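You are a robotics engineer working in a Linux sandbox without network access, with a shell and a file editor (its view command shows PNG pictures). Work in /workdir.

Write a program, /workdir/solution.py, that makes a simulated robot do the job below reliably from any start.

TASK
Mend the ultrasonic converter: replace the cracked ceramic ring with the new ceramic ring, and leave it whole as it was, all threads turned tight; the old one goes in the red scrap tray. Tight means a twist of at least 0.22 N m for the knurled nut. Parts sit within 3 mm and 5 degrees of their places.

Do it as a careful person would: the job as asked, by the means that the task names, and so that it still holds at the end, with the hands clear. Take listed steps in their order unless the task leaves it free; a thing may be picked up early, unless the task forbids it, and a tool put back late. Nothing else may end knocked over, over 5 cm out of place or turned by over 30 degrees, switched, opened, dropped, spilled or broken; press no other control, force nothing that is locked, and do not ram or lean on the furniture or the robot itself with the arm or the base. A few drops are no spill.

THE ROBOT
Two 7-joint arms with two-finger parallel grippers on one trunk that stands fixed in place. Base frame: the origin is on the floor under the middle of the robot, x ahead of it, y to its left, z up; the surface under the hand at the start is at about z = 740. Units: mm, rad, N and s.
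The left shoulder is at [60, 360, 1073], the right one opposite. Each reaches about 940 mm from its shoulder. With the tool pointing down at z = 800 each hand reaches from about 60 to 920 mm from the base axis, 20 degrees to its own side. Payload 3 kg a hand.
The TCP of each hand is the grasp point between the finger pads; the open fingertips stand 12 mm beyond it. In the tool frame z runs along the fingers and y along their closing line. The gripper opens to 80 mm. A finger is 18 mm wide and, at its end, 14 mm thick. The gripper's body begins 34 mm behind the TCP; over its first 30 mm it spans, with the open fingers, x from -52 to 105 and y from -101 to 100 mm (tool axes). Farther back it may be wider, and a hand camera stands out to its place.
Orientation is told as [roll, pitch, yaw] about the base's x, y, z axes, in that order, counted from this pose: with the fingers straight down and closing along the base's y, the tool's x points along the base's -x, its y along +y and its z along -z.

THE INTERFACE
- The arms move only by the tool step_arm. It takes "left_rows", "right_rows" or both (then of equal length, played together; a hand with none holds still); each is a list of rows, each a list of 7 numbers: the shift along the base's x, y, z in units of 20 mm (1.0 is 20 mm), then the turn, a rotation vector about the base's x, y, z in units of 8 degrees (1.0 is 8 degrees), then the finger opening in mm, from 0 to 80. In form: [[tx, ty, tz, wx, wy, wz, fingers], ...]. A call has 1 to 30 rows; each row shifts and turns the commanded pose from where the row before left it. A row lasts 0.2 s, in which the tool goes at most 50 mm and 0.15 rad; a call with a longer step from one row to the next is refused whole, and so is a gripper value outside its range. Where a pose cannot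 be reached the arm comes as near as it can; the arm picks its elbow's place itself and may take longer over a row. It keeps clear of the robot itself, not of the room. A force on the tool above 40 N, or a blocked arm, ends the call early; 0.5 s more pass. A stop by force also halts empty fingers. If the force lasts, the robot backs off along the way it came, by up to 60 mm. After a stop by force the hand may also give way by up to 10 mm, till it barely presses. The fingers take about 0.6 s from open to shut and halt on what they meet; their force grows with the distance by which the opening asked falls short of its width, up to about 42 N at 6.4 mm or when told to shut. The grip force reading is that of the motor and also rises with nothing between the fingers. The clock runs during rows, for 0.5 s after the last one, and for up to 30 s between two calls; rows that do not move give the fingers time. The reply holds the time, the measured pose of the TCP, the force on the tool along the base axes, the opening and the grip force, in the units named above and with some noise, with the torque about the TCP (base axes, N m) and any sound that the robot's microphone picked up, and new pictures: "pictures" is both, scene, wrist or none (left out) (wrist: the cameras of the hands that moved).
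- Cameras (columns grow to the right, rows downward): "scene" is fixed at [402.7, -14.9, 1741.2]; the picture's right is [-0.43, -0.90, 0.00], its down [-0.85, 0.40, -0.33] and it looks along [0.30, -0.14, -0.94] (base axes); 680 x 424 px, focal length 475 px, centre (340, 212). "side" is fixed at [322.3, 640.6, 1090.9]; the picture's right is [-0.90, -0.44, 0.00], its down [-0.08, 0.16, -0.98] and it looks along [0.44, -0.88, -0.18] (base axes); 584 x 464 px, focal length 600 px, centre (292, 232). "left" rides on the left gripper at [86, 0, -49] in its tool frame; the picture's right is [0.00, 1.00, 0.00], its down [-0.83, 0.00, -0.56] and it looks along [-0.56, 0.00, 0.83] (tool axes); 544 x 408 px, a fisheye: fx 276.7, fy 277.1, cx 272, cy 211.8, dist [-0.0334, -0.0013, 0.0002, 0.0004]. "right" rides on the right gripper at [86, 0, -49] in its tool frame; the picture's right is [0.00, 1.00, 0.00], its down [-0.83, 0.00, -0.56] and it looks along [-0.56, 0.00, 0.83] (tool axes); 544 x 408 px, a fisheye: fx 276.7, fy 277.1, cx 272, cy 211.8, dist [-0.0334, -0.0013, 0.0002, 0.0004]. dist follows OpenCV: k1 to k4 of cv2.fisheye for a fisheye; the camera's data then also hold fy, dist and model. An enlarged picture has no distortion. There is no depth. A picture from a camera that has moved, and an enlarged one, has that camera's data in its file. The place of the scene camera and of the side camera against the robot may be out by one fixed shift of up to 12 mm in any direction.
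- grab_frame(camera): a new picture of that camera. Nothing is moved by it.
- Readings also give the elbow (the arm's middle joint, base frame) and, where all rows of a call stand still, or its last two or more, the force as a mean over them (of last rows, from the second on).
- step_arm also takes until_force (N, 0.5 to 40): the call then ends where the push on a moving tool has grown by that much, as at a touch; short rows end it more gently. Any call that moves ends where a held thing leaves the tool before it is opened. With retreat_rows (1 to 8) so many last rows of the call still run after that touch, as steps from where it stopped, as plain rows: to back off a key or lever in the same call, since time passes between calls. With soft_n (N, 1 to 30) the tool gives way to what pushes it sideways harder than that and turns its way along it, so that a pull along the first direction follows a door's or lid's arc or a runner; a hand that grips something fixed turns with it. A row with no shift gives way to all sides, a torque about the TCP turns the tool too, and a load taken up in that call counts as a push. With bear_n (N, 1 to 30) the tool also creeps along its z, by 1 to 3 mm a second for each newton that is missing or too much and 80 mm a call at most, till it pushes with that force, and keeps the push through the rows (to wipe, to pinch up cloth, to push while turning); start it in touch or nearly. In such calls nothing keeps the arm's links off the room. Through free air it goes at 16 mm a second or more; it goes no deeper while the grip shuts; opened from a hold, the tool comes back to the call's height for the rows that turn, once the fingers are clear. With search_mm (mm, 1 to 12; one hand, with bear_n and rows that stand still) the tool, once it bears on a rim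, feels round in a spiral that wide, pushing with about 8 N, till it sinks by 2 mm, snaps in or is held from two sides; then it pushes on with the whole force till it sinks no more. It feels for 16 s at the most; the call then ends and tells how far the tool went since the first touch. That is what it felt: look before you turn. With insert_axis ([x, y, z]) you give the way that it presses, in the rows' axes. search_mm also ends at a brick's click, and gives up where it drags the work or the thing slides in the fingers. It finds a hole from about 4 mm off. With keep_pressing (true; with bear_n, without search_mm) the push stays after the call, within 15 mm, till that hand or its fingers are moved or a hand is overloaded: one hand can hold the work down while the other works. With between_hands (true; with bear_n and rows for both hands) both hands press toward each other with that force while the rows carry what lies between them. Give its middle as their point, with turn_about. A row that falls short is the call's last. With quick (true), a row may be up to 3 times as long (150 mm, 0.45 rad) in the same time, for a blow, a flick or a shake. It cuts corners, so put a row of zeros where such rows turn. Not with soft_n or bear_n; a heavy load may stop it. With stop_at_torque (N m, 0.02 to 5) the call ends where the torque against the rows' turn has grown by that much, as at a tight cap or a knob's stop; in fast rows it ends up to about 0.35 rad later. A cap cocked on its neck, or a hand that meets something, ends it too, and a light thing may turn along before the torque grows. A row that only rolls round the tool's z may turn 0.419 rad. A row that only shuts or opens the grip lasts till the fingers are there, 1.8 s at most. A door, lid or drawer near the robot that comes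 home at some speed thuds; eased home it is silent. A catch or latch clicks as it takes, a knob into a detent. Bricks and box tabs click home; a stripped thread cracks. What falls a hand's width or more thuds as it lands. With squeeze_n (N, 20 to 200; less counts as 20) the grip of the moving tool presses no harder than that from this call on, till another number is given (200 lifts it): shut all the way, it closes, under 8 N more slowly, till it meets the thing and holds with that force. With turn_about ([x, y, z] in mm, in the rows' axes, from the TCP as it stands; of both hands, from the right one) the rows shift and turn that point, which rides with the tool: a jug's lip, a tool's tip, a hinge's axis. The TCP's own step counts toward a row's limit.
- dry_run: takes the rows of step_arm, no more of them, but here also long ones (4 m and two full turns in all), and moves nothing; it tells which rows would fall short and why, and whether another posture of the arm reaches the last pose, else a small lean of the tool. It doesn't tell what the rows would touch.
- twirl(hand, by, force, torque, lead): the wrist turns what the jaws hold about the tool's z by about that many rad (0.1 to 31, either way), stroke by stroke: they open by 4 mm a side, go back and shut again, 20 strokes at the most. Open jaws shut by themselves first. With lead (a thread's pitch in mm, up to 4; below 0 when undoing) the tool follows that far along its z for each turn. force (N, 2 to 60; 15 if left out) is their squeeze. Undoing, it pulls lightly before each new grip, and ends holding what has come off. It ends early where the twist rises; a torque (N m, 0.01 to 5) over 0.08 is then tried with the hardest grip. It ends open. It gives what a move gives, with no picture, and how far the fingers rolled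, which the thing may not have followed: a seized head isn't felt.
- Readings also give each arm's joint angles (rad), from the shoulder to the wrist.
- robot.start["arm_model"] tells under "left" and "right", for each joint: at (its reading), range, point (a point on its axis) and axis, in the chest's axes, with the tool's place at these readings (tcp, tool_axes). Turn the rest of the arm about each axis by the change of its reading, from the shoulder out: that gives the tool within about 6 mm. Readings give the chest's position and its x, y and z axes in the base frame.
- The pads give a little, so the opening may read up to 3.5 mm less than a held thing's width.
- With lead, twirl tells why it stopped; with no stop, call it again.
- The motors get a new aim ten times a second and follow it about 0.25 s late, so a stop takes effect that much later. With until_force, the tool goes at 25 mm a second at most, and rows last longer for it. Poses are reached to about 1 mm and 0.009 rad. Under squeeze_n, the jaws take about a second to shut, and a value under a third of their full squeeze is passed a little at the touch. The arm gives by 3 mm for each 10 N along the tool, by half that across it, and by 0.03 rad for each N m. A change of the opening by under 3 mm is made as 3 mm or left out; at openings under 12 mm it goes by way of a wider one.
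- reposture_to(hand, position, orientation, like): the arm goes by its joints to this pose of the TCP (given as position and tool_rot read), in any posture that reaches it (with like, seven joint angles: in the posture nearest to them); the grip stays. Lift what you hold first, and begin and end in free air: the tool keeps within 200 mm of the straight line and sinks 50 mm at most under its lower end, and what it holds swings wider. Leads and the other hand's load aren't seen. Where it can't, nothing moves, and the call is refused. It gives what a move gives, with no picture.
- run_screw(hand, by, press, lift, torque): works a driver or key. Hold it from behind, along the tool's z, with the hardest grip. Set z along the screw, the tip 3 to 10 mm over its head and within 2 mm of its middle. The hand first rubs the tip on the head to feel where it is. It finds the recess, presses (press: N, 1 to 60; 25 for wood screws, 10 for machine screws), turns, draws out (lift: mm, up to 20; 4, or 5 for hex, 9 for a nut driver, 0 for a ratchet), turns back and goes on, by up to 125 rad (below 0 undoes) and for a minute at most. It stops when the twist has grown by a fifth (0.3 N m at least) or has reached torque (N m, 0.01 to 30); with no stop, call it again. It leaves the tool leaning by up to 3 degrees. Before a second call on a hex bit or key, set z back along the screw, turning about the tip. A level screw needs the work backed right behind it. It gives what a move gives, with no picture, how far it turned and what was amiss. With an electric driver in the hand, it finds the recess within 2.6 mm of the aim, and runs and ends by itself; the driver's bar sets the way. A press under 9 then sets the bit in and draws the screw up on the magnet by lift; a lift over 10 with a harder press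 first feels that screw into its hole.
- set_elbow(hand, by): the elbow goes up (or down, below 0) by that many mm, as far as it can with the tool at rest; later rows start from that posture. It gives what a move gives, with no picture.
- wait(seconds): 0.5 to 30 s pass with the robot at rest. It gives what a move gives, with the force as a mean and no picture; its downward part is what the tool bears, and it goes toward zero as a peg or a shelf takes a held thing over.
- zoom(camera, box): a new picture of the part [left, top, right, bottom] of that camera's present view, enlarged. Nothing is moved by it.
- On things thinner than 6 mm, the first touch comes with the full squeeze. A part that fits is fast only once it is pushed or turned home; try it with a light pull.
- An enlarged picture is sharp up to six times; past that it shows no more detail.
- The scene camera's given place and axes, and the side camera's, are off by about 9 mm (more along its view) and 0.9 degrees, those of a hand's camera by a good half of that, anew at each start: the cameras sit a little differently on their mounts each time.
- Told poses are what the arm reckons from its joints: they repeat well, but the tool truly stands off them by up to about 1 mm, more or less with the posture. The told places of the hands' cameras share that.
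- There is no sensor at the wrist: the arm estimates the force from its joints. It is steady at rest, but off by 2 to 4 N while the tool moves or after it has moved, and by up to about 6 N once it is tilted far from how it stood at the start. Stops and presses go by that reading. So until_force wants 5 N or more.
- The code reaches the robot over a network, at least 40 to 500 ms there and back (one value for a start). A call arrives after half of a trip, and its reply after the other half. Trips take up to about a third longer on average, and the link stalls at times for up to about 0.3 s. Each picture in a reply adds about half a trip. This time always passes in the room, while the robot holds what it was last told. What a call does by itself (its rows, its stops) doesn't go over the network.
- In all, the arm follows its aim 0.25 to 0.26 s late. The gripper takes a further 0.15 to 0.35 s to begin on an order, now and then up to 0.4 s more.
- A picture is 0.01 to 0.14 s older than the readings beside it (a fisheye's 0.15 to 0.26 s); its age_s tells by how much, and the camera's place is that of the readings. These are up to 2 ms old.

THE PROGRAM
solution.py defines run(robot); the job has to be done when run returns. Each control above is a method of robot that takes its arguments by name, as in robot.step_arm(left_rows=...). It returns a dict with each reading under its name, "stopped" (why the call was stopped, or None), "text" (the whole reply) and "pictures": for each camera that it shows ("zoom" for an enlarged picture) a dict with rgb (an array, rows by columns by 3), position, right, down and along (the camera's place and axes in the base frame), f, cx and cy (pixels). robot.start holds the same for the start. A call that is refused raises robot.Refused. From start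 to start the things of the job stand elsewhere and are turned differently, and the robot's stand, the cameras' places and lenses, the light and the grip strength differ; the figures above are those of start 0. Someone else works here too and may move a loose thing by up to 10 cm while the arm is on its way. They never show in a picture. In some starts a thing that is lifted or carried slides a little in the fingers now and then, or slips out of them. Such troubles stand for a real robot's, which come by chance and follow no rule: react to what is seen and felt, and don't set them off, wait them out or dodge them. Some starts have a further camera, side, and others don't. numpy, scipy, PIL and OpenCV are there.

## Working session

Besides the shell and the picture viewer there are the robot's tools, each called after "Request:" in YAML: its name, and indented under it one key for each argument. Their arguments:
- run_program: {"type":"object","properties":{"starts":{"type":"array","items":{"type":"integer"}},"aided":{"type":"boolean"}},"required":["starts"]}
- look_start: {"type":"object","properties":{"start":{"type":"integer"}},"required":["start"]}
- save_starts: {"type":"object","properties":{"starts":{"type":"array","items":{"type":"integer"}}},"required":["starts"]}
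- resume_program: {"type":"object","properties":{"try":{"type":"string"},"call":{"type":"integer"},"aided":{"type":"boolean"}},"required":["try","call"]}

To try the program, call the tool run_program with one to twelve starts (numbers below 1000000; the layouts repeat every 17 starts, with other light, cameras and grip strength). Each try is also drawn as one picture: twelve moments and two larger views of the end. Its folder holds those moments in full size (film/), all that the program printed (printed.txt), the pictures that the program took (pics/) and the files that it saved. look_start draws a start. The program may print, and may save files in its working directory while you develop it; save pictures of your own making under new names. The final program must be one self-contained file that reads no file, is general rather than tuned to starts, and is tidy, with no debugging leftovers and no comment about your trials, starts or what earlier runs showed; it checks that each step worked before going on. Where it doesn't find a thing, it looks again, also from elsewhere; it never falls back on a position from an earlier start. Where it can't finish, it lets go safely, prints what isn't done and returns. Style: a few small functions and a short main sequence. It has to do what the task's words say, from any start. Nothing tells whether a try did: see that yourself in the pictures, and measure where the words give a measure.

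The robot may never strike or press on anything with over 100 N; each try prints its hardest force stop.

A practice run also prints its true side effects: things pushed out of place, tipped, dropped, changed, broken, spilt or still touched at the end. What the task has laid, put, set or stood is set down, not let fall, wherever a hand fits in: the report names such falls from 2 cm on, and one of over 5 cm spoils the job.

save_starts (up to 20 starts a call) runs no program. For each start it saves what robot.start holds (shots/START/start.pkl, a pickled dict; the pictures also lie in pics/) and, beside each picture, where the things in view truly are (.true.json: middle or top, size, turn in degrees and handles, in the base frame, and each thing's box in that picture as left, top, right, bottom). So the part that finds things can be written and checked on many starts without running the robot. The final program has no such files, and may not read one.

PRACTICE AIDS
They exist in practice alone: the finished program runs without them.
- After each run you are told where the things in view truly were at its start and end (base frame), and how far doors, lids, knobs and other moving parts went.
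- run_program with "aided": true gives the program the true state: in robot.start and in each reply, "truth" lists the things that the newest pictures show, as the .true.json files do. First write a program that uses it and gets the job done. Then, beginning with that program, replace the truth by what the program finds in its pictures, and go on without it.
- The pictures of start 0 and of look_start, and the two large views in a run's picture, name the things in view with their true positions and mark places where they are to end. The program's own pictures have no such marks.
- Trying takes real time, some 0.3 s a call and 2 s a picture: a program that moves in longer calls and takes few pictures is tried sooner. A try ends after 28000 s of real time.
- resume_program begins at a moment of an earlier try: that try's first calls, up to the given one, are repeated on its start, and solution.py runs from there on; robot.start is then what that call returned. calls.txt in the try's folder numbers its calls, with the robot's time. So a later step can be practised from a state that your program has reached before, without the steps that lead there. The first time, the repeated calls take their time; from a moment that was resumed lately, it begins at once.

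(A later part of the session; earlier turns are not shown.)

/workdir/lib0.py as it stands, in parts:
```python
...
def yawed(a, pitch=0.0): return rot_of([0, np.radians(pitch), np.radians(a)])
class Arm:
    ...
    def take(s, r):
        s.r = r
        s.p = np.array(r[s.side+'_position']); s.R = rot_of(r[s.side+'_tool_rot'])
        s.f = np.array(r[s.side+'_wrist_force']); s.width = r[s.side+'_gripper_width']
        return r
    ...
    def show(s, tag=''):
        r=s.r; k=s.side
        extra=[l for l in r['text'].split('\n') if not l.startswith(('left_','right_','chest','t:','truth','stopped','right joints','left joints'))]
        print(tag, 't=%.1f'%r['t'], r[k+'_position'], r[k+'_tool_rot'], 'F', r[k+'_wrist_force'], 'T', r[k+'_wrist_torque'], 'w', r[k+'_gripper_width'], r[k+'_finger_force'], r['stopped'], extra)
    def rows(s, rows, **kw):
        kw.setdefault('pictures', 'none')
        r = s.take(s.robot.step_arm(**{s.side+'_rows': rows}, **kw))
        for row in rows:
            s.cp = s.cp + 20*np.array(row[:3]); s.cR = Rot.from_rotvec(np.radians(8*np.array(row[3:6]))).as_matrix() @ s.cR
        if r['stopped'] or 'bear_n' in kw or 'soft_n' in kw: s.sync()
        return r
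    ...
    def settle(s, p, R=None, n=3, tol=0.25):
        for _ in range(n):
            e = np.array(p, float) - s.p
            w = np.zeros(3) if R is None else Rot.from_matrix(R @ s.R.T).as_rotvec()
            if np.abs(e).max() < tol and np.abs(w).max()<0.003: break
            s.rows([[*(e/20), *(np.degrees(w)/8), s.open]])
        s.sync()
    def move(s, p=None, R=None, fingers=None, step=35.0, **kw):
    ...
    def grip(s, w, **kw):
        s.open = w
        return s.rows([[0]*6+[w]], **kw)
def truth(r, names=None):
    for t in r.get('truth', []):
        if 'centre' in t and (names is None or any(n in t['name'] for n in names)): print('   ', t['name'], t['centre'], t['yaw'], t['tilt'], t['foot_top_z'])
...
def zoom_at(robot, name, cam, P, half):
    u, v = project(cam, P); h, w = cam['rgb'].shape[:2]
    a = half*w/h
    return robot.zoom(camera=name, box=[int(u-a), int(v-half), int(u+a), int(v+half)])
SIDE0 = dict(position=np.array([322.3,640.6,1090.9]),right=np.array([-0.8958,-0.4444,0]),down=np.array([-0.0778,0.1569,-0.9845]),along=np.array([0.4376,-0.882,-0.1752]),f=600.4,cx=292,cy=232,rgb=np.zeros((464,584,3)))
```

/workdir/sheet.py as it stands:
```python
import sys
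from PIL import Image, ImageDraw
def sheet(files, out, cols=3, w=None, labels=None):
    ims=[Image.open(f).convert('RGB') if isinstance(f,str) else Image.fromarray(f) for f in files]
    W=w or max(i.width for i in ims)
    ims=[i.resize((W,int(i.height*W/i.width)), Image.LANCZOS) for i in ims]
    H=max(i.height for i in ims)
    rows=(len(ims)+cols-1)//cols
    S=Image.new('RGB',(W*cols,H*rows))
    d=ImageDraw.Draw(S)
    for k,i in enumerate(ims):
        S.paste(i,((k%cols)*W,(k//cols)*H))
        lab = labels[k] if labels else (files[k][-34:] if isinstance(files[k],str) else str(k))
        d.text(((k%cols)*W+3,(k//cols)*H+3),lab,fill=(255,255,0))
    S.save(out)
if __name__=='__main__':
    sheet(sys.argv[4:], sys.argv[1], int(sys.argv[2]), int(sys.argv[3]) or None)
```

View /workdir/runs/007_start0/pics/095_zoom.png

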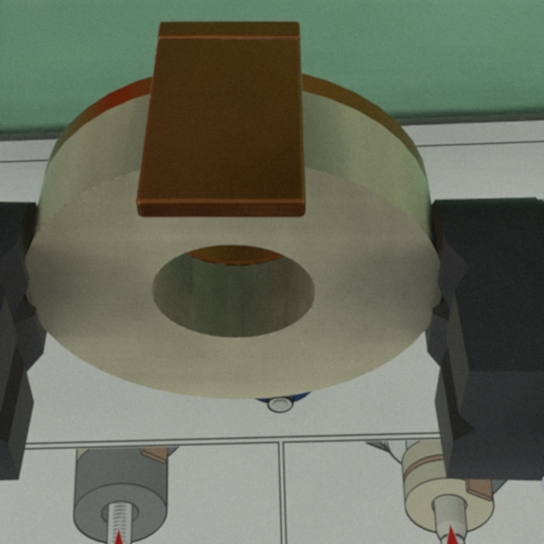

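View /workdir/runs/007_start0/pics/091_zoom.png

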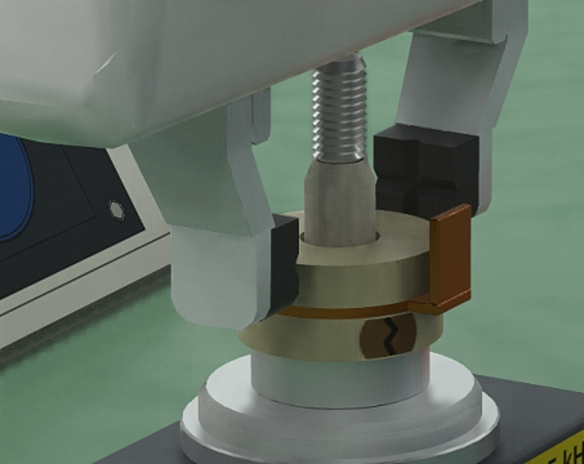

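```bash
cd /workdir; cat > exp.py <<'EOF'
def run(robot):
    R = Arm(robot,'right'); L = Arm(robot,'left')
    C = np.array([770,-60.])
    for z, sq in [(855,20),(855,200),(853.5,20),(853.5,200),(852,20),(852,200)]:
        R.move([*C,z], step=2); R.settle([*C,z], yawed(0)); R.show('at')
        R.grip(0, squeeze_n=sq); R.show('grip %s %s'%(z,sq))
        p=R.cp.copy()
        R.move(p+[0,0,10], step=2); R.show('up')
        truth(zoom_at(robot,'side',SIDE0,[*C,850],15), ['ceramic','electrode'])
        robot.wait(seconds=3)
        truth(zoom_at(robot,'side',SIDE0,[*C,850],15), ['electrode'])
        R.move(p, step=2); R.grip(50)
EOF
cat lib0.py exp.py > solution.py
```

```text
(no output)
```

Request:
resume_program:
  try: "007_start0"
  call: 78
  aided: true

```text
start 0: the program ran to its end; ended at 365 s after 66 calls; force stops 0; side effects: none; picture: runs/008_start0/film.png
truly, at the start (base frame, mm): ceramic ring middle [671.0, 67.0, 744.0], turned -70.0 degrees; converter cover middle [770.0, -60.0, 859.0], turned -90.0 degrees; red scrap tray top [710.0, -250.0, 744.0], turned -90.0 degrees
truly, at the end (base frame, mm): ceramic ring middle [671.0, 67.0, 744.0], turned -70.0 degrees; copper electrode middle [766.0, -60.0, 845.0], turned -179.0 degrees; ceramic ring middle [770.0, -60.0, 842.0], turned -90.0 degrees; steel back block middle [640.0, -400.0, 749.0], turned -90.0 degrees; knurled nut middle [701.0, -400.0, 747.0], turned -99.0 degrees; converter cover middle [639.0, -120.0, 787.0], turned -90.0 degrees; cracked ceramic ring middle [769.0, -60.0, 832.0], turned -89.0 degrees; red scrap tray top [710.0, -250.0, 744.0], turned -90.0 degrees; scrap tray middle [710.0, -250.0, 755.0], turned -90.0 degrees; leaflet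 middle [1066.0, -151.0, 873.0], turned -87.0 degrees
.2 20.6 None []
up t=319.3 [770.2, -60.7, 863.4] [0.002, 0.0, 0.0] F [0.5, 0.3, -0.6] T [-0.13, 0.03, 0.04] w 37.2 20.0 None []
    ceramic ring [671.0, 67.0, 744.0] -70.0 0 [740.0, 748.0]
    copper electrode [766.0, -60.0, 845.0] -179.0 0 [836.0, 854.0]
    ceramic ring [771.0, -60.0, 852.0] -90.0 0 [848.0, 856.0]
    cracked ceramic ring [770.0, -60.0, 832.0] -89.0 0 [828.0, 836.0]
    copper electrode [766.0, -60.0, 845.0] -179.0 0 [836.0, 854.0]
at t=329.1 [770.1, -59.5, 854.9] [0.002, 0.0, 0.0] F [-0.5, 0.5, -0.4] T [-0.28, -0.09, -0.22] w 50.2 0.2 None []
grip 853.5 200 t=330.3 [770.2, -59.6, 854.4] [0.0, 0.002, 0.0] F [-0.1, 0.2, -1.0] T [-0.25, -0.1, -0.2] w 36.7 41.3 None []
up t=331.9 [769.8, -59.5, 864.1] [0.0, 0.002, 0.0] F [0.5, -0.5, -1.1] T [-0.13, 0.07, -0.15] w 36.7 42.1 None []
    ceramic ring [671.0, 67.0, 744.0] -70.0 0 [740.0, 748.0]
    copper electrode [767.0, -59.0, 845.0] -179.0 0 [836.0, 854.0]
    ceramic ring [770.0, -59.0, 852.0] -90.0 0 [848.0, 856.0]
    cracked ceramic ring [770.0, -60.0, 832.0] -89.0 0 [828.0, 836.0]
    copper electrode [767.0, -59.0, 845.0] -179.0 0 [836.0, 854.0]
at t=341.9 [771.1, -60.1, 851.9] [0.0, 0.002, 0.0] F [1.1, 1.0, 0.0] T [-0.2, 0.04, 0.05] w 49.7 0.1 None []
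grip 852 20 t=343.7 [770.8, -60.0, 851.4] [-0.004, -0.005, 0.0] F [0.8, 0.1, 0.0] T [-0.13, 0.08, -0.03] w 37.4 20.3 None []
up t=345.3 [770.1, -59.8, 862.1] [-0.004, -0.005, 0.0] F [-0.8, -0.8, -0.9] T [-0.07, -0.14, -0.13] w 37.3 20.4 None []
    ceramic ring [671.0, 67.0, 744.0] -70.0 0 [740.0, 748.0]
    copper electrode [767.0, -59.0, 845.0] -179.0 0 [836.0, 854.0]
    ceramic ring [770.0, -59.0, 853.0] -90.0 0 [849.0, 857.0]
    cracked ceramic ring [770.0, -60.0, 832.0] -89.0 0 [828.0, 836.0]
    copper electrode [767.0, -59.0, 845.0] -179.0 0 [836.0, 854.0]
at t=355.1 [769.9, -60.2, 851.6] [0.009, -0.002, 0.0] F [-0.7, 0.4, -0.5] T [-0.35, -0.02, -0.01] w 50.3 0.1 None []
grip 852 200 t=356.8 [769.8, -60.4, 851.8] [0.007, -0.007, 0.0] F [0.4, 1.4, 0.2] T [-0.45, 0.18, 0.04] w 36.9 42.2 None []
up t=358.4 [769.9, -60.5, 861.8] [0.005, -0.007, 0.0] F [1.3, 0.2, -1.2] T [-0.29, 0.14, -0.11] w 36.9 42.2 None []
    ceramic ring [671.0, 67.0, 744.0] -70.0 0 [740.0, 748.0]
    copper electrode [766.0, -60.0, 845.0] -179.0 0 [836.0, 854.0]
    ceramic ring [770.0, -60.0, 852.0] -90.0 0 [848.0, 856.0]
    cracked ceramic ring [769.0, -60.0, 832.0] -89.0 0 [828.0, 836.0]
    copper electrode [766.0, -60.0, 845.0] -179.0 0 [836.0, 854.0]
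```

```bash
cd /workdir; d=$(ls -d runs/* | tail -1); cut -c1-200 $d/printed.txt;  python3 sheet.py v/a.png 4 400 $(ls $d/pics/*zoom.png | tail -12)
```

```text
at t=289.1 [769.4, -60.1, 855.1] [0.005, 0.0, -0.004] F [0.4, -0.9, 0.4] T [-0.13, 0.0, 0.02] w 53.6 0.0 None []
grip 855 20 t=291.4 [770.1, -60.2, 854.3] [0.005, 0.0, -0.004] F [-0.2, -1.8, 0.2] T [0.04, 0.02, 0.01] w 37.0 20.5 None []
up t=292.9 [769.9, -60.5, 864.8] [0.005, -0.002, -0.004] F [0.9, 1.4, -1.2] T [-0.28, 0.12, -0.16] w 37.0 20.5 None []
    ceramic ring [671.0, 67.0, 744.0] -70.0 0 [740.0, 748.0]
    copper electrode [767.0, -60.0, 855.0] -180.0 0 [846.0, 864.0]
    ceramic ring [770.0, -60.0, 852.0] -90.0 0 [848.0, 856.0]
    cracked ceramic ring [770.0, -60.0, 842.0] -90.0 0 [838.0, 846.0]
    copper electrode [767.0, -60.0, 845.0] -179.0 0 [836.0, 854.0]
at t=302.6 [769.6, -60.0, 855.3] [0.002, -0.009, -0.004] F [1.3, -0.1, 0.5] T [-0.2, 0.22, -0.02] w 50.0 0.0 None []
grip 855 200 t=304.3 [769.7, -59.9, 854.8] [0.0, -0.009, -0.004] F [0.0, -0.9, -0.7] T [-0.04, 0.05, -0.06] w 36.7 42.5 None []
up t=305.9 [769.5, -59.9, 865.1] [0.002, -0.009, -0.004] F [-0.1, -0.9, -0.2] T [-0.19, 0.02, -0.15] w 36.7 41.4 None []
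    ceramic ring [671.0, 67.0, 744.0] -70.0 0 [740.0, 748.0]
    copper electrode [767.0, -60.0, 845.0] -179.0 0 [836.0, 854.0]
    ceramic ring [770.0, -59.0, 852.0] -90.0 0 [848.0, 856.0]
    cracked ceramic ring [770.0, -60.0, 832.0] -89.0 0 [828.0, 836.0]
    copper electrode [767.0, -60.0, 845.0] -179.0 0 [836.0, 854.0]
at t=315.8 [769.9, -60.0, 852.7] [0.002, 0.0, 0.0] F [0.1, -0.2, -0.6] T [-0.18, 0.11, -0.08] w 49.7 0.1 None []
grip 853.5 20 t=317.7 [769.8, -60.0, 853.0] [0.002, 0.002, 0.0] F [-0.3, 0.7, 0.4] T [-0.23, 0.06, -0.09] w 37.2 20.6 None []
up t=319.3 [770.2, -60.7, 863.4] [0.002, 0.0, 0.0] F [0.5, 0.3, -0.6] T [-0.13, 0.03, 0.04] w 37.2 20.0 None []
    ceramic ring [671.0, 67.0, 744.0] -70.0 0 [740.0, 748.0]
    copper electrode [766.0, -60.0, 845.0] -179.0 0 [836.0, 854.0]
    ceramic ring [771.0, -60.0, 852.0] -90.0 0 [848.0, 856.0]
    cracked ceramic ring [770.0, -60.0, 832.0] -89.0 0 [828.0, 836.0]
    copper electrode [766.0, -60.0, 845.0] -179.0 0 [836.0, 854.0]
at t=329.1 [770.1, -59.5, 854.9] [0.002, 0.0, 0.0] F [-0.5, 0.5, -0.4] T [-0.28, -0.09, -0.22] w 50.2 0.2 None []
grip 853.5 200 t=330.3 [770.2, -59.6, 854.4] [0.0, 0.002, 0.0] F [-0.1, 0.2, -1.0] T [-0.25, -0.1, -0.2] w 36.7 41.3 None []
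up t=331.9 [769.8, -59.5, 864.1] [0.0, 0.002, 0.0] F [0.5, -0.5, -1.1] T [-0.13, 0.07, -0.15] w 36.7 42.1 None []
    ceramic ring [671.0, 67.0, 744.0] -70.0 0 [740.0, 748.0]
    copper electrode [767.0, -59.0, 845.0] -179.0 0 [836.0, 854.0]
    ceramic ring [770.0, -59.0, 852.0] -90.0 0 [848.0, 856.0]
    cracked ceramic ring [770.0, -60.0, 832.0] -89.0 0 [828.0, 836.0]
    copper electrode [767.0, -59.0, 845.0] -179.0 0 [836.0, 854.0]
at t=341.9 [771.1, -60.1, 851.9] [0.0, 0.002, 0.0] F [1.1, 1.0, 0.0] T [-0.2, 0.04, 0.05] w 49.7 0.1 None []
grip 852 20 t=343.7 [770.8, -60.0, 851.4] [-0.004, -0.005, 0.0] F [0.8, 0.1, 0.0] T [-0.13, 0.08, -0.03] w 37.4 20.3 None []
up t=345.3 [770.1, -59.8, 862.1] [-0.004, -0.005, 0.0] F [-0.8, -0.8, -0.9] T [-0.07, -0.14, -0.13] w 37.3 20.4 None []
    ceramic ring [671.0, 67.0, 744.0] -70.0 0 [740.0, 748.0]
    copper electrode [767.0, -59.0, 845.0] -179.0 0 [836.0, 854.0]
    ceramic ring [770.0, -59.0, 853.0] -90.0 0 [849.0, 857.0]
    cracked ceramic ring [770.0, -60.0, 832.0] -89.0 0 [828.0, 836.0]
    copper electrode [767.0, -59.0, 845.0] -179.0 0 [836.0, 854.0]
at t=355.1 [769.9, -60.2, 851.6] [0.009, -0.002, 0.0] F [-0.7, 0.4, -0.5] T [-0.35, -0.02, -0.01] w 50.3 0.1 None []
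grip 852 200 t=356.8 [769.8, -60.4, 851.8] [0.007, -0.007, 0.0] F [0.4, 1.4, 0.2] T [-0.45, 0.18, 0.04] w 36.9 42.2 None []
up t=358.4 [769.9, -60.5, 861.8] [0.005, -0.007, 0.0] F [1.3, 0.2, -1.2] T [-0.29, 0.14, -0.11] w 36.9 42.2 None []
    ceramic ring [671.0, 67.0, 744.0] -70.0 0 [740.0, 748.0]
    copper electrode [766.0, -60.0, 845.0] -179.0 0 [836.0, 854.0]
    ceramic ring [770.0, -60.0, 852.0] -90.0 0 [848.0, 856.0]
    cracked ceramic ring [769.0, -60.0, 832.0] -89.0 0 [828.0, 836.0]
    copper electrode [766.0, -60.0, 845.0] -179.0 0 [836.0, 854.0]
```

View /workdir/v/a.png

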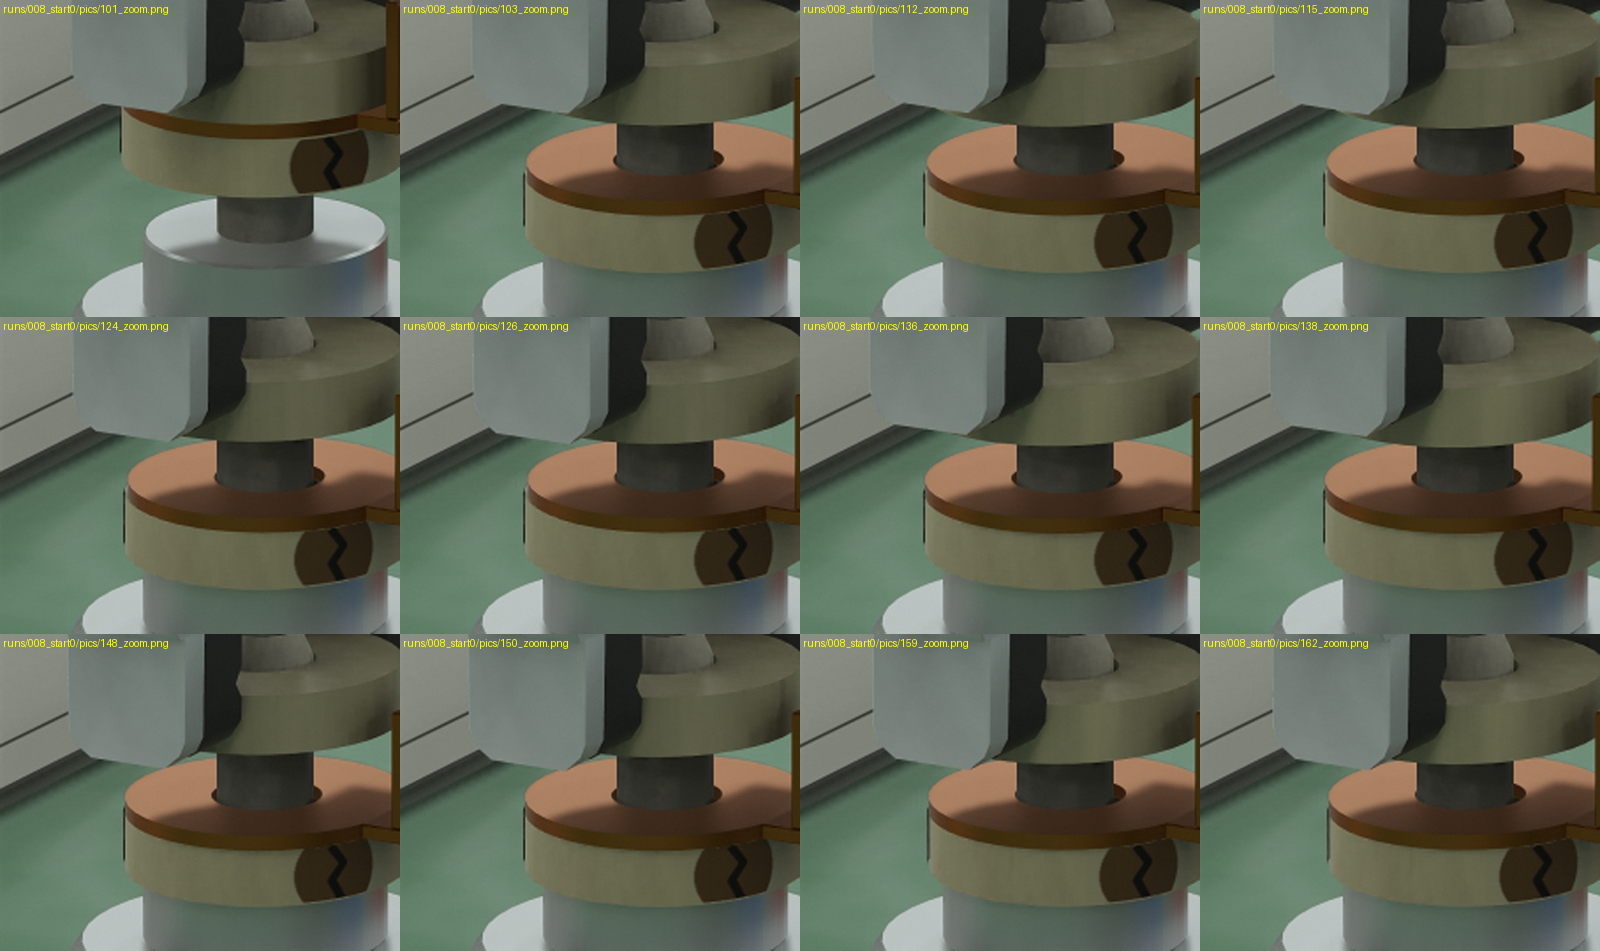

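```bash
cd /workdir; cat > exp.py <<'EOF'
def run(robot):
    R = Arm(robot,'right'); L = Arm(robot,'left')
    R.move(R.cp+[0,0,8], step=4); R.show('up')
    for k in range(8):
        r = robot.grab_frame(camera='right'); truth(r,['cover'])
        R.take(robot.wait(seconds=1+k)); R.show('wait')
    for k in range(4):
        R.move([640,-120,806], step=2);
        R.grip(0); R.show('grip'); R.move(R.cp+[0,0,8], step=4);R.move(R.cp+[0,0,-12], step=2, until_force=5); R.grip(80); R.move(R.cp+[0,0,8], step=4)
        r = robot.grab_frame(camera='right'); truth(r,['cover'])
EOF
cat lib0.py exp.py > solution.py
```

```text
(no output)
```

Request:
resume_program:
  try: "004_start0"
  call: 13
  aided: true

```text
start 0: the program ran to its end; ended at 99 s after 45 calls; force stops 0; side effects: conv cover is still touched; picture: runs/009_start0/film.png
truly, at the start (base frame, mm): ceramic ring middle [671.0, 67.0, 744.0], turned -70.0 degrees; converter cover middle [770.0, -60.0, 859.0], turned -90.0 degrees; red scrap tray top [710.0, -250.0, 744.0], turned -90.0 degrees
truly, at the end (base frame, mm): ceramic ring middle [671.0, 67.0, 744.0], turned -70.0 degrees; copper electrode middle [767.0, -60.0, 845.0], turned 180.0 degrees; ceramic ring middle [770.0, -60.0, 842.0], turned -90.0 degrees; steel back block middle [770.0, -60.0, 855.0], turned -90.0 degrees; knurled nut middle [770.0, -60.0, 871.0], turned -90.0 degrees; converter cover middle [640.0, -108.0, 796.0], turned -90.0 degrees; cracked ceramic ring middle [770.0, -60.0, 832.0], turned -90.0 degrees; red scrap tray top [710.0, -250.0, 744.0], turned -90.0 degrees; scrap tray middle [710.0, -250.0, 755.0], turned -90.0 degrees; leaflet middle [1066.0, -151.0, 873.0], turned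 -87.0 degrees
up t=21.9 [640.4, -120.1, 814.1] [0.002, -0.005, 0.0] F [0.3, 0.4, -1.4] T [-0.23, 0.13, -0.17] w 79.6 0.1 None []
    converter cover [640.0, -130.0, 795.0] -90.0 1 [748.0, 842.0]
wait t=23.6 [640.2, -120.1, 813.9] [0.002, -0.004, 0.0] F [0.3, 0.2, -1.2] T [-0.21, 0.14, -0.18] w 79.6 0.1 None []
    converter cover [640.0, -130.0, 795.0] -90.0 1 [747.0, 842.0]
wait t=26.4 [640.2, -120.1, 813.9] [0.002, -0.004, 0.0] F [0.4, 0.5, -1.3] T [-0.25, 0.13, -0.18] w 79.6 0.0 None []
    converter cover [640.0, -130.0, 795.0] -90.0 1 [747.0, 842.0]
wait t=30.1 [640.2, -120.1, 813.9] [0.002, -0.004, 0.0] F [0.2, 0.3, -1.3] T [-0.22, 0.14, -0.18] w 79.6 0.0 None []
    converter cover [640.0, -130.0, 795.0] -90.0 1 [747.0, 842.0]
wait t=34.9 [640.3, -120.1, 813.9] [0.002, -0.004, 0.0] F [0.3, 0.3, -1.2] T [-0.22, 0.16, -0.17] w 79.6 0.0 None []
    converter cover [640.0, -130.0, 795.0] -90.0 1 [747.0, 842.0]
wait t=40.6 [640.2, -120.1, 813.9] [0.002, -0.004, 0.0] F [0.2, 0.3, -1.2] T [-0.21, 0.14, -0.17] w 79.6 0.0 None []
    converter cover [640.0, -130.0, 795.0] -90.0 0 [747.0, 842.0]
wait t=47.3 [640.2, -120.1, 813.9] [0.002, -0.004, 0.0] F [0.2, 0.2, -1.2] T [-0.22, 0.15, -0.18] w 79.6 0.1 None []
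    converter cover [640.0, -130.0, 795.0] -90.0 0 [747.0, 842.0]
wait t=55.0 [640.3, -120.1, 813.9] [0.002, -0.004, 0.0] F [0.3, 0.4, -1.3] T [-0.23, 0.15, -0.19] w 79.6 0.1 None []
    converter cover [640.0, -130.0, 795.0] -90.0 0 [747.0, 842.0]
wait t=63.7 [640.2, -120.1, 813.9] [0.002, -0.004, 0.0] F [0.2, 0.4, -1.3] T [-0.24, 0.13, -0.16] w 79.6 0.0 None []
grip t=67.0 [640.4, -119.4, 806.3] [0.0, -0.002, 0.0] F [0.2, -0.4, 0.3] T [-0.21, 0.16, -0.16] w 57.8 42.1 None []
    converter cover [640.0, -130.0, 795.0] -90.0 0 [748.0, 842.0]
grip t=75.9 [640.2, -120.1, 806.4] [0.0, -0.004, 0.0] F [1.8, -0.2, 3.8] T [-0.21, 0.26, -0.08] w 57.5 42.0 None []
    converter cover [639.0, -109.0, 796.0] -90.0 2 [748.0, 844.0]
grip t=85.2 [640.1, -120.6, 806.1] [0.002, -0.005, 0.0] F [0.5, 0.0, -0.1] T [-0.25, -0.01, 0.01] w 57.8 41.9 None []
    converter cover [640.0, -110.0, 796.0] -90.0 2 [748.0, 844.0]
grip t=93.5 [640.0, -120.1, 805.8] [0.007, -0.005, 0.0] F [-0.2, 0.7, -1.1] T [-0.27, 0.0, -0.14] w 57.8 42.2 None []
    converter cover [640.0, -108.0, 796.0] -90.0 2 [748.0, 844.0]
```

```bash
cd /workdir; cat > exp.py <<'EOF'
def run(robot):
    R = Arm(robot,'right'); L = Arm(robot,'left')
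    C = np.array([770,-60.])
    def hz(P, half):
        cam = robot.grab_frame(camera='right')['pictures']['right']
        return zoom_at(robot,'right',cam,P,half)
    def err(tag):
        print(tag, 't=%.1f'%R.r['t'], np.round(R.p-R.cp,1), np.round(1000*Rot.from_matrix(R.R@R.cR.T).as_rotvec()))
    R.move([*C,853], yawed(0))
    R.grip(0); R.show('grip')
    R.move(R.cp+[0,0,10], step=5); R.show('up')
    for k in range(4):
        truth(hz([*C,845],60), ['ceramic','electrode']); R.take(robot.wait(seconds=0.5)); print(R.r['t'])
    R.move([*C,905], step=5); R.show('up'); hz([*C,860],80)
    # settling tests
    rng=np.random.default_rng(0)
    for k in range(5):
        R.move([*C,930]+rng.uniform(-25,25,3)); R.move([*C,930]); err('fast')
        for j in range(3): R.rows([[0]*7]*3); err('   still')
    for k in range(4):
        R.move([*C,930]+rng.uniform(-25,25,3)); d=(np.array([*C,930])-R.cp)/20
        R.rows([[*(d*f),0,0,0,0] for f in (0.5,0.25,0.125,0.0625,0.0325,0.02,0.01)]); err('eased')
    for k in range(4):
        R.move([*C,930]+rng.uniform(-25,25,3)); R.move([*C,930]); err('fast')
        for j in range(4):
            e=np.array([*C,930])-R.p; w=Rot.from_matrix(yawed(0)@R.R.T).as_rotvec()
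            R.rows([[*(e/20*0.6),*(np.degrees(w)/8*0.6),0]]); print('   corr',np.round(R.p-[*C,930],1), np.round(1000*Rot.from_matrix(R.R@yawed(0).T).as_rotvec()))
        R.move(R=yawed(0))
    R.move([640,-460,930]); R.move([640,-460,762]); R.move([640,-460,748], step=2, until_force=5); R.show('down'); R.grip(50); R.move([640,-460,930])
    R.move([*C,915], fingers=30); hz([*C,850],50)
    R.move([746,-60,865]); R.move([746,-60,852], step=3); R.show('at tab'); zoom_at(robot,'side',SIDE0,[*C,850],25)
    R.grip(0); R.show('grip'); R.move(R.cp+[0,0,10], step=5); truth(hz([*C,850],60), ['ceramic','electrode'])
    R.move(R.cp+[0,0,50], step=5);  R.show('up'); truth(hz(R.p+[20,0,-10],60), ['ceramic','electrode']); zoom_at(robot,'side',SIDE0,[*C,890],25)
    R.move([616,-330,930]); R.move([616,-330,765]); R.move([616,-330,748], step=2, until_force=5); R.show('down'); R.grip(30); R.move([616,-330,800]); truth(hz([640,-330,745],45), ['electrode'])
    R.move([616,-330,930]); R.move([*C,915], fingers=50); R.move([*C,852]); R.move([*C,842], step=1, until_force=5); R.show('palm')
    R.grip(0); R.show('grip'); R.move([*C,930], step=8);  truth(hz(R.p+[0,0,-10],50), ['ceramic'])
    R.move([710,-250,930]); R.move([710,-250,770]); R.move([710,-250,755], step=2, until_force=5); R.show('tray'); R.grip(50); R.move([710,-250,830]); truth(hz([710,-250,745],90), ['ceramic','tray'])
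    R.move([710,-250,930])
EOF
cat lib0.py exp.py > solution.py
```

```text
(no output)
```

Request:
resume_program:
  try: "007_start0"
  call: 78
  aided: true

```text
start 0: the program ran to its end; ended at 415 s after 121 calls; force stops 0; side effects: none; picture: runs/010_start0/film.png
truly, at the start (base frame, mm): ceramic ring middle [671.0, 67.0, 744.0], turned -70.0 degrees; converter cover middle [770.0, -60.0, 859.0], turned -90.0 degrees; red scrap tray top [710.0, -250.0, 744.0], turned -90.0 degrees
truly, at the end (base frame, mm): ceramic ring middle [671.0, 67.0, 744.0], turned -70.0 degrees; copper electrode middle [740.0, -158.0, 749.0], turned 38.0 degrees; ceramic ring middle [641.0, -460.0, 744.0], turned -90.0 degrees; steel back block middle [640.0, -400.0, 749.0], turned -90.0 degrees; knurled nut middle [701.0, -400.0, 747.0], turned -99.0 degrees; converter cover middle [636.0, -120.0, 787.0], turned -91.0 degrees; cracked ceramic ring middle [711.0, -250.0, 748.0], turned -90.0 degrees; red scrap tray top [710.0, -250.0, 744.0], turned -90.0 degrees; scrap tray middle [710.0, -250.0, 755.0], turned -90.0 degrees; leaflet middle [1066.0, -151.0, 873.0], turned -87.0 degrees
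0.01] w 36.9 42.1 stopped in row 7 (right hand): the force on the tool changed by as much as was asked; the commanded pose now lies on the row's line, as far along as the tool got []
at tab t=375.4 [745.7, -59.4, 851.3] [0.001, 0.0, 0.0] F [-0.8, -0.5, -1.0] T [-0.14, -0.09, 0.0] w 29.9 0.0 None []
grip t=377.0 [745.7, -59.5, 851.3] [0.001, 0.0, 0.0] F [-0.8, -0.4, -1.0] T [-0.16, -0.08, 0.01] w 0.0 32.7 None []
    ceramic ring [671.0, 67.0, 744.0] -70.0 0 [740.0, 748.0]
    copper electrode [740.0, -158.0, 749.0] 38.0 0 [740.0, 758.0]
    ceramic ring [641.0, -460.0, 744.0] -90.0 0 [740.0, 748.0]
    cracked ceramic ring [771.0, -61.0, 832.0] -92.0 0 [828.0, 836.0]
up t=380.8 [745.2, -59.6, 911.5] [0.001, 0.0, 0.0] F [0.2, -1.0, -1.1] T [-0.03, 0.02, -0.21] w 0.0 32.5 None []
    ceramic ring [671.0, 67.0, 744.0] -70.0 0 [740.0, 748.0]
    copper electrode [740.0, -158.0, 749.0] 38.0 0 [740.0, 758.0]
    ceramic ring [641.0, -460.0, 744.0] -90.0 0 [740.0, 748.0]
    cracked ceramic ring [771.0, -61.0, 832.0] -92.0 0 [828.0, 836.0]
down t=389.1 [616.0, -329.4, 752.0] [0.001, 0.0, 0.0] F [-0.5, -0.5, 1.4] T [-0.11, 0.03, 0.04] w 0.0 32.8 stopped in row 9 (right hand): the force on the tool changed by as much as was asked; the commanded pose now lies on the row's line, as far along as the tool got []
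    copper electrode [740.0, -158.0, 749.0] 38.0 0 [740.0, 758.0]
palm t=399.3 [770.2, -59.8, 845.1] [0.001, 0.0, 0.0] F [0.8, -0.2, 0.4] T [-0.21, 0.14, -0.09] w 50.0 0.1 stopped in row 10 (right hand): the force on the tool changed by as much as was asked; the commanded pose now lies on the row's line, as far along as the tool got []
grip t=401.0 [769.7, -59.7, 845.3] [0.001, 0.0, 0.0] F [-1.2, -0.1, 0.1] T [-0.18, -0.14, -0.13] w 36.7 41.9 None []
    ceramic ring [671.0, 67.0, 744.0] -70.0 0 [740.0, 748.0]
    ceramic ring [641.0, -460.0, 744.0] -90.0 0 [740.0, 748.0]
    cracked ceramic ring [770.0, -60.0, 916.0] -90.0 0 [912.0, 921.0]
tray t=411.2 [710.7, -250.2, 761.4] [0.001, 0.0, 0.0] F [-0.5, 0.1, -0.1] T [-0.22, -0.08, 0.05] w 36.7 42.2 stopped in row 7 (right hand): the force on the tool changed by as much as was asked; the commanded pose now lies on the row's line, as far along as the tool got []
    ceramic ring [671.0, 67.0, 744.0] -70.0 0 [740.0, 748.0]
    ceramic ring [641.0, -460.0, 744.0] -90.0 0 [740.0, 748.0]
    cracked ceramic ring [711.0, -250.0, 748.0] -90.0 0 [744.0, 752.0]
    scrap tray [710.0, -250.0, 755.0] -90.0 0 [740.0, 770.0]
```

```bash
cd /workdir; d=$(ls -d runs/* | tail -1); cut -c1-170 $d/printed.txt | head -75;  python3 sheet.py v/a.png 4 400 $(ls $d/pics/*zoom.png | tail -13)
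```

```text
grip t=288.4 [769.6, -59.7, 852.4] [0.001, 0.0, 0.0] F [0.7, 0.9, 0.7] T [-0.29, 0.01, -0.15] w 36.9 42.2 None []
up t=289.4 [769.5, -60.0, 863.2] [0.001, 0.0, 0.0] F [0.3, 0.9, -0.8] T [-0.33, 0.11, -0.18] w 36.9 41.9 None []
    ceramic ring [671.0, 67.0, 744.0] -70.0 0 [740.0, 748.0]
    copper electrode [767.0, -60.0, 855.0] -180.0 0 [846.0, 864.0]
    ceramic ring [769.0, -59.0, 852.0] -90.0 0 [848.0, 856.0]
    cracked ceramic ring [771.0, -60.0, 832.0] -92.0 0 [828.0, 836.0]
290.7
    ceramic ring [671.0, 67.0, 744.0] -70.0 0 [740.0, 748.0]
    copper electrode [767.0, -60.0, 855.0] -180.0 0 [846.0, 864.0]
    ceramic ring [769.0, -59.0, 852.0] -90.0 0 [848.0, 856.0]
    cracked ceramic ring [771.0, -60.0, 832.0] -92.0 0 [828.0, 836.0]
292.1
    ceramic ring [671.0, 67.0, 744.0] -70.0 0 [740.0, 748.0]
    copper electrode [767.0, -60.0, 855.0] -180.0 0 [846.0, 864.0]
    ceramic ring [769.0, -59.0, 852.0] -90.0 0 [848.0, 856.0]
    cracked ceramic ring [771.0, -60.0, 832.0] -92.0 0 [828.0, 836.0]
293.4
    ceramic ring [671.0, 67.0, 744.0] -70.0 0 [740.0, 748.0]
    copper electrode [767.0, -60.0, 855.0] -180.0 0 [846.0, 864.0]
    ceramic ring [769.0, -59.0, 852.0] -90.0 0 [848.0, 856.0]
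    cracked ceramic ring [771.0, -60.0, 832.0] -92.0 0 [828.0, 836.0]
294.8
up t=297.2 [769.3, -60.0, 905.5] [0.001, 0.0, 0.0] F [0.6, -1.2, -0.8] T [-0.19, 0.15, -0.08] w 36.9 42.3 None []
fast t=299.3 [-0.9 -0.2  0.4] [ 3.  2. -2.]
   still t=300.5 [-0.8 -0.2  0.2] [1. 0. 0.]
   still t=301.7 [-0.8 -0.2  0.3] [1. 0. 0.]
   still t=302.9 [-0.8 -0.2  0.3] [1. 0. 0.]
fast t=304.9 [-0.3  0.3  0.2] [ 3.  2. -0.]
   still t=306.1 [-0.3  0.2  0. ] [1. 0. 0.]
   still t=307.3 [-0.4  0.2 -0.1] [1. 0. 0.]
   still t=308.5 [-0.4  0.2 -0.1] [1. 0. 0.]
fast t=310.1 [-1.3  0.4  0.1] [ 3.  2. -0.]
   still t=311.3 [-1.2  0.3  0.3] [1. 0. 0.]
   still t=312.5 [-1.2  0.3  0.3] [1. 0. 0.]
   still t=313.7 [-1.2  0.3  0.3] [1. 0. 0.]
fast t=316.0 [-0.8 -0.2  0.2] [ 1.  2. -2.]
   still t=317.2 [-0.9 -0.2  0.3] [1. 0. 0.]
   still t=318.4 [-0.9 -0.3  0.2] [1. 0. 0.]
   still t=319.6 [-0.9 -0.2  0.2] [1. 0. 0.]
fast t=321.4 [-0.9 -0.3  0.3] [ 3. -0. -2.]
   still t=322.6 [-0.8 -0.5  0.1] [ 1. -0. -2.]
   still t=323.8 [-0.8 -0.5  0.1] [ 1. -0. -2.]
   still t=324.9 [-0.8 -0.5  0.2] [ 1. -0. -2.]
eased t=327.7 [-0.3 -0.4  0. ] [ 1.  2. -0.]
eased t=330.5 [-1.   0.1  0. ] [1. 0. 0.]
eased t=333.5 [-0.5 -0.5  0.1] [ 1.  2. -0.]
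eased t=336.4 [-1.2 -0.5  0.7] [1. 0. 0.]
fast t=338.2 [-0.4 -0.3  0.9] [ 1. -0. -2.]
   corr [-0.6 -0.1 -0.1] [1. 0. 0.]
   corr [-0.6 -0.1  0. ] [1. 0. 0.]
   corr [-0.2  0.8 -0.1] [1. 0. 0.]
   corr [-0.2 -0.2 -0.5] [ 1.  2. -0.]
fast t=344.1 [-1.1  0.3  0.1] [ 1.  2. -2.]
   corr [ 0.  -0.4  0.2] [1. 0. 0.]
   corr [-0.1 -0.3  0.1] [1. 0. 0.]
   corr [-0.1 -0.3  0.1] [1. 0. 0.]
   corr [0.3 0.6 0. ] [1. 0. 0.]
fast t=350.0 [-0.6  0.   0.1] [1. 0. 0.]
   corr [-0.7 -0.1  0.1] [1. 0. 0.]
   corr [0.  0.2 0.2] [1. 0. 0.]
   corr [0.1 0.1 0.2] [1. 0. 0.]
   corr [0.1 0.1 0.1] [1. 0. 0.]
fast t=355.7 [-0.8  0.5  0.6] [ 3. -0. -0.]
   corr [ 0.3 -0.4 -0.2] [1. 0. 0.]
   corr [ 0.2 -0.3 -0.4] [1. 0. 0.]
   corr [-0.7  0.   0.5] [1. 0. 0.]
   corr [ 0.4 -0.5  0.5] [1. 0. 0.]
down t=366.4 [640.5, -460.5, 754.8] [0.003, 0.0, -0.002] F [-0.8, -0.4, 0.3] T [-0.14, 0.02, 0.01] w 36.9 42.1 stopped in row 7 (right hand): the force on the tool change
at tab t=375.4 [745.7, -59.4, 851.3] [0.001, 0.0, 0.0] F [-0.8, -0.5, -1.0] T [-0.14, -0.09, 0.0] w 29.9 0.0 None []
grip t=377.0 [745.7, -59.5, 851.3] [0.001, 0.0, 0.0] F [-0.8, -0.4, -1.0] T [-0.16, -0.08, 0.01] w 0.0 32.7 None []
    ceramic ring [671.0, 67.0, 744.0] -70.0 0 [740.0, 748.0]
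    copper electrode [740.0, -158.0, 749.0] 38.0 0 [740.0, 758.0]
    ceramic ring [641.0, -460.0, 744.0] -90.0 0 [740.0, 748.0]
    cracked ceramic ring [771.0, -61.0, 832.0] -92.0 0 [828.0, 836.0]
up t=380.8 [745.2, -59.6, 911.5] [0.001, 0.0, 0.0] F [0.2, -1.0, -1.1] T [-0.03, 0.02, -0.21] w 0.0 32.5 None []
```

View /workdir/v/a.png

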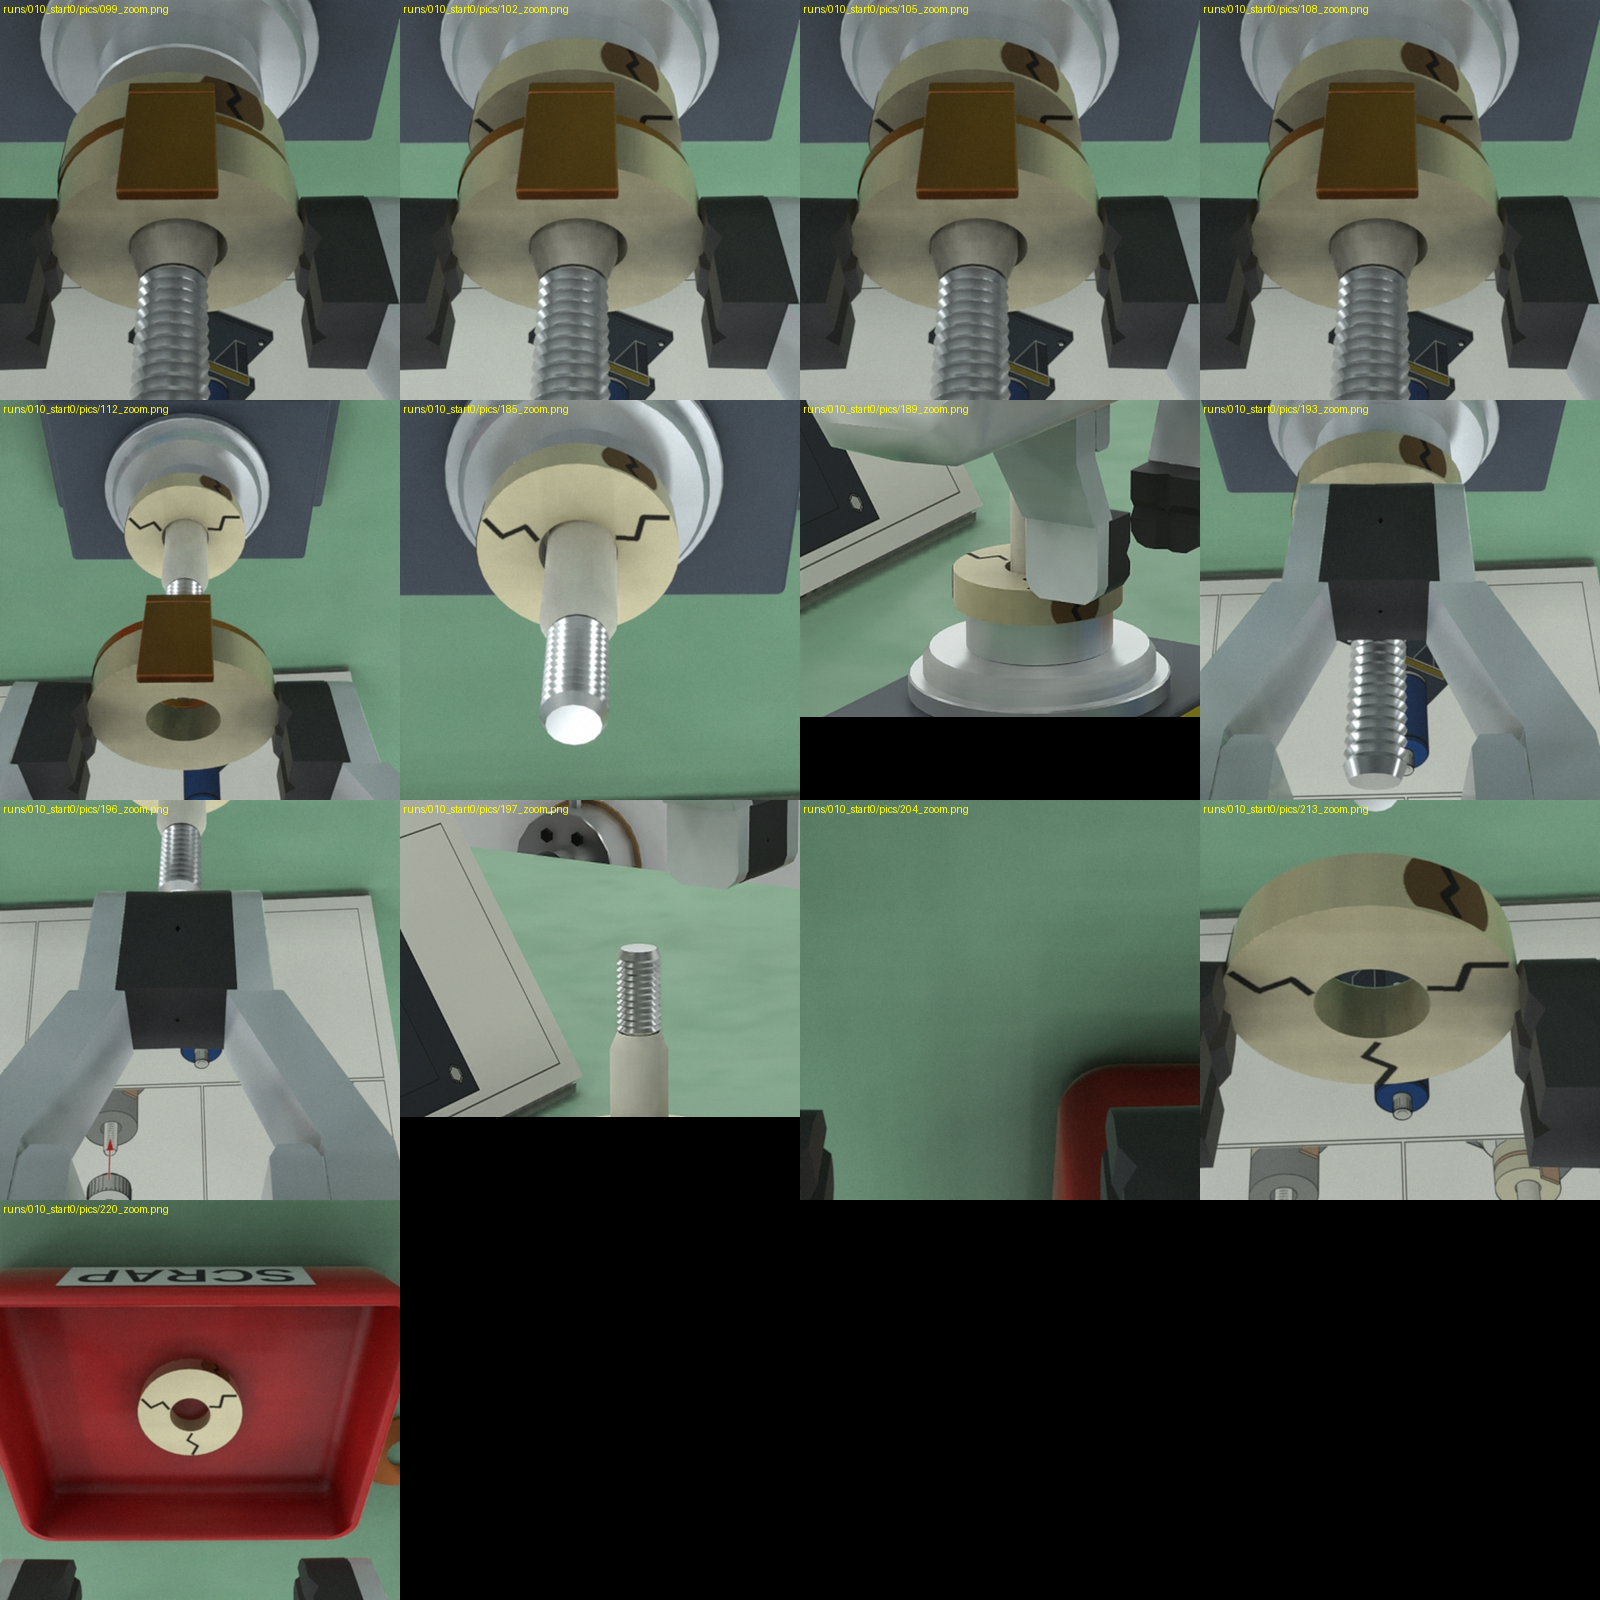

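```bash
cd /workdir; cat > exp.py <<'EOF'
def run(robot):
    R = Arm(robot,'right'); L = Arm(robot,'left')
    C = np.array([770,-60.])
    def tr(tag):
        r = zoom_at(robot,'side',SIDE0,[*C,850],20)
        print(tag, R.p, R.f, [(t['name'][:7], t['centre'], t['yaw'], t['tilt']) for t in r['truth'] if 'centre' in t and t['centre'][2]>800 and t['centre'][0]<800 and t['name'][0]=='c' and 'cover' not in t['name']])
    R.move([*C,853], yawed(0))
    R.grip(0); R.show('grip')
    R.move(R.cp+[0,0,10], step=5); tr('up')
    R.rows([[0,0,0,0,0,a,0] for a in (1,-2,2,-2,1)]); tr('twist 16')
    R.rows([[0,0,0,0,0,a,0] for a in (1.4,-2.8,2.8,-2.8,1.4)]); tr('twist 22')
    R.rows([[a/20,0,0,0,0,0,0] for a in (1.5,0,-3,0,1.5)]); tr('x')
    R.rows([[0,a/20,0,0,0,0,0] for a in (1.5,0,-3,0,1.5)]); tr('y')
    R.rows([[0,0,a/20,0,0,0,0] for a in (8,-12,12,-12,4)]); tr('z')
    R.rows([[0,0,0,0,a,0,0] for a in (0.5,0,-1,0,0.5)], turn_about=[0,0,-11]); tr('tilt')
EOF
cat lib0.py exp.py > solution.py
```

```text
(no output)
```

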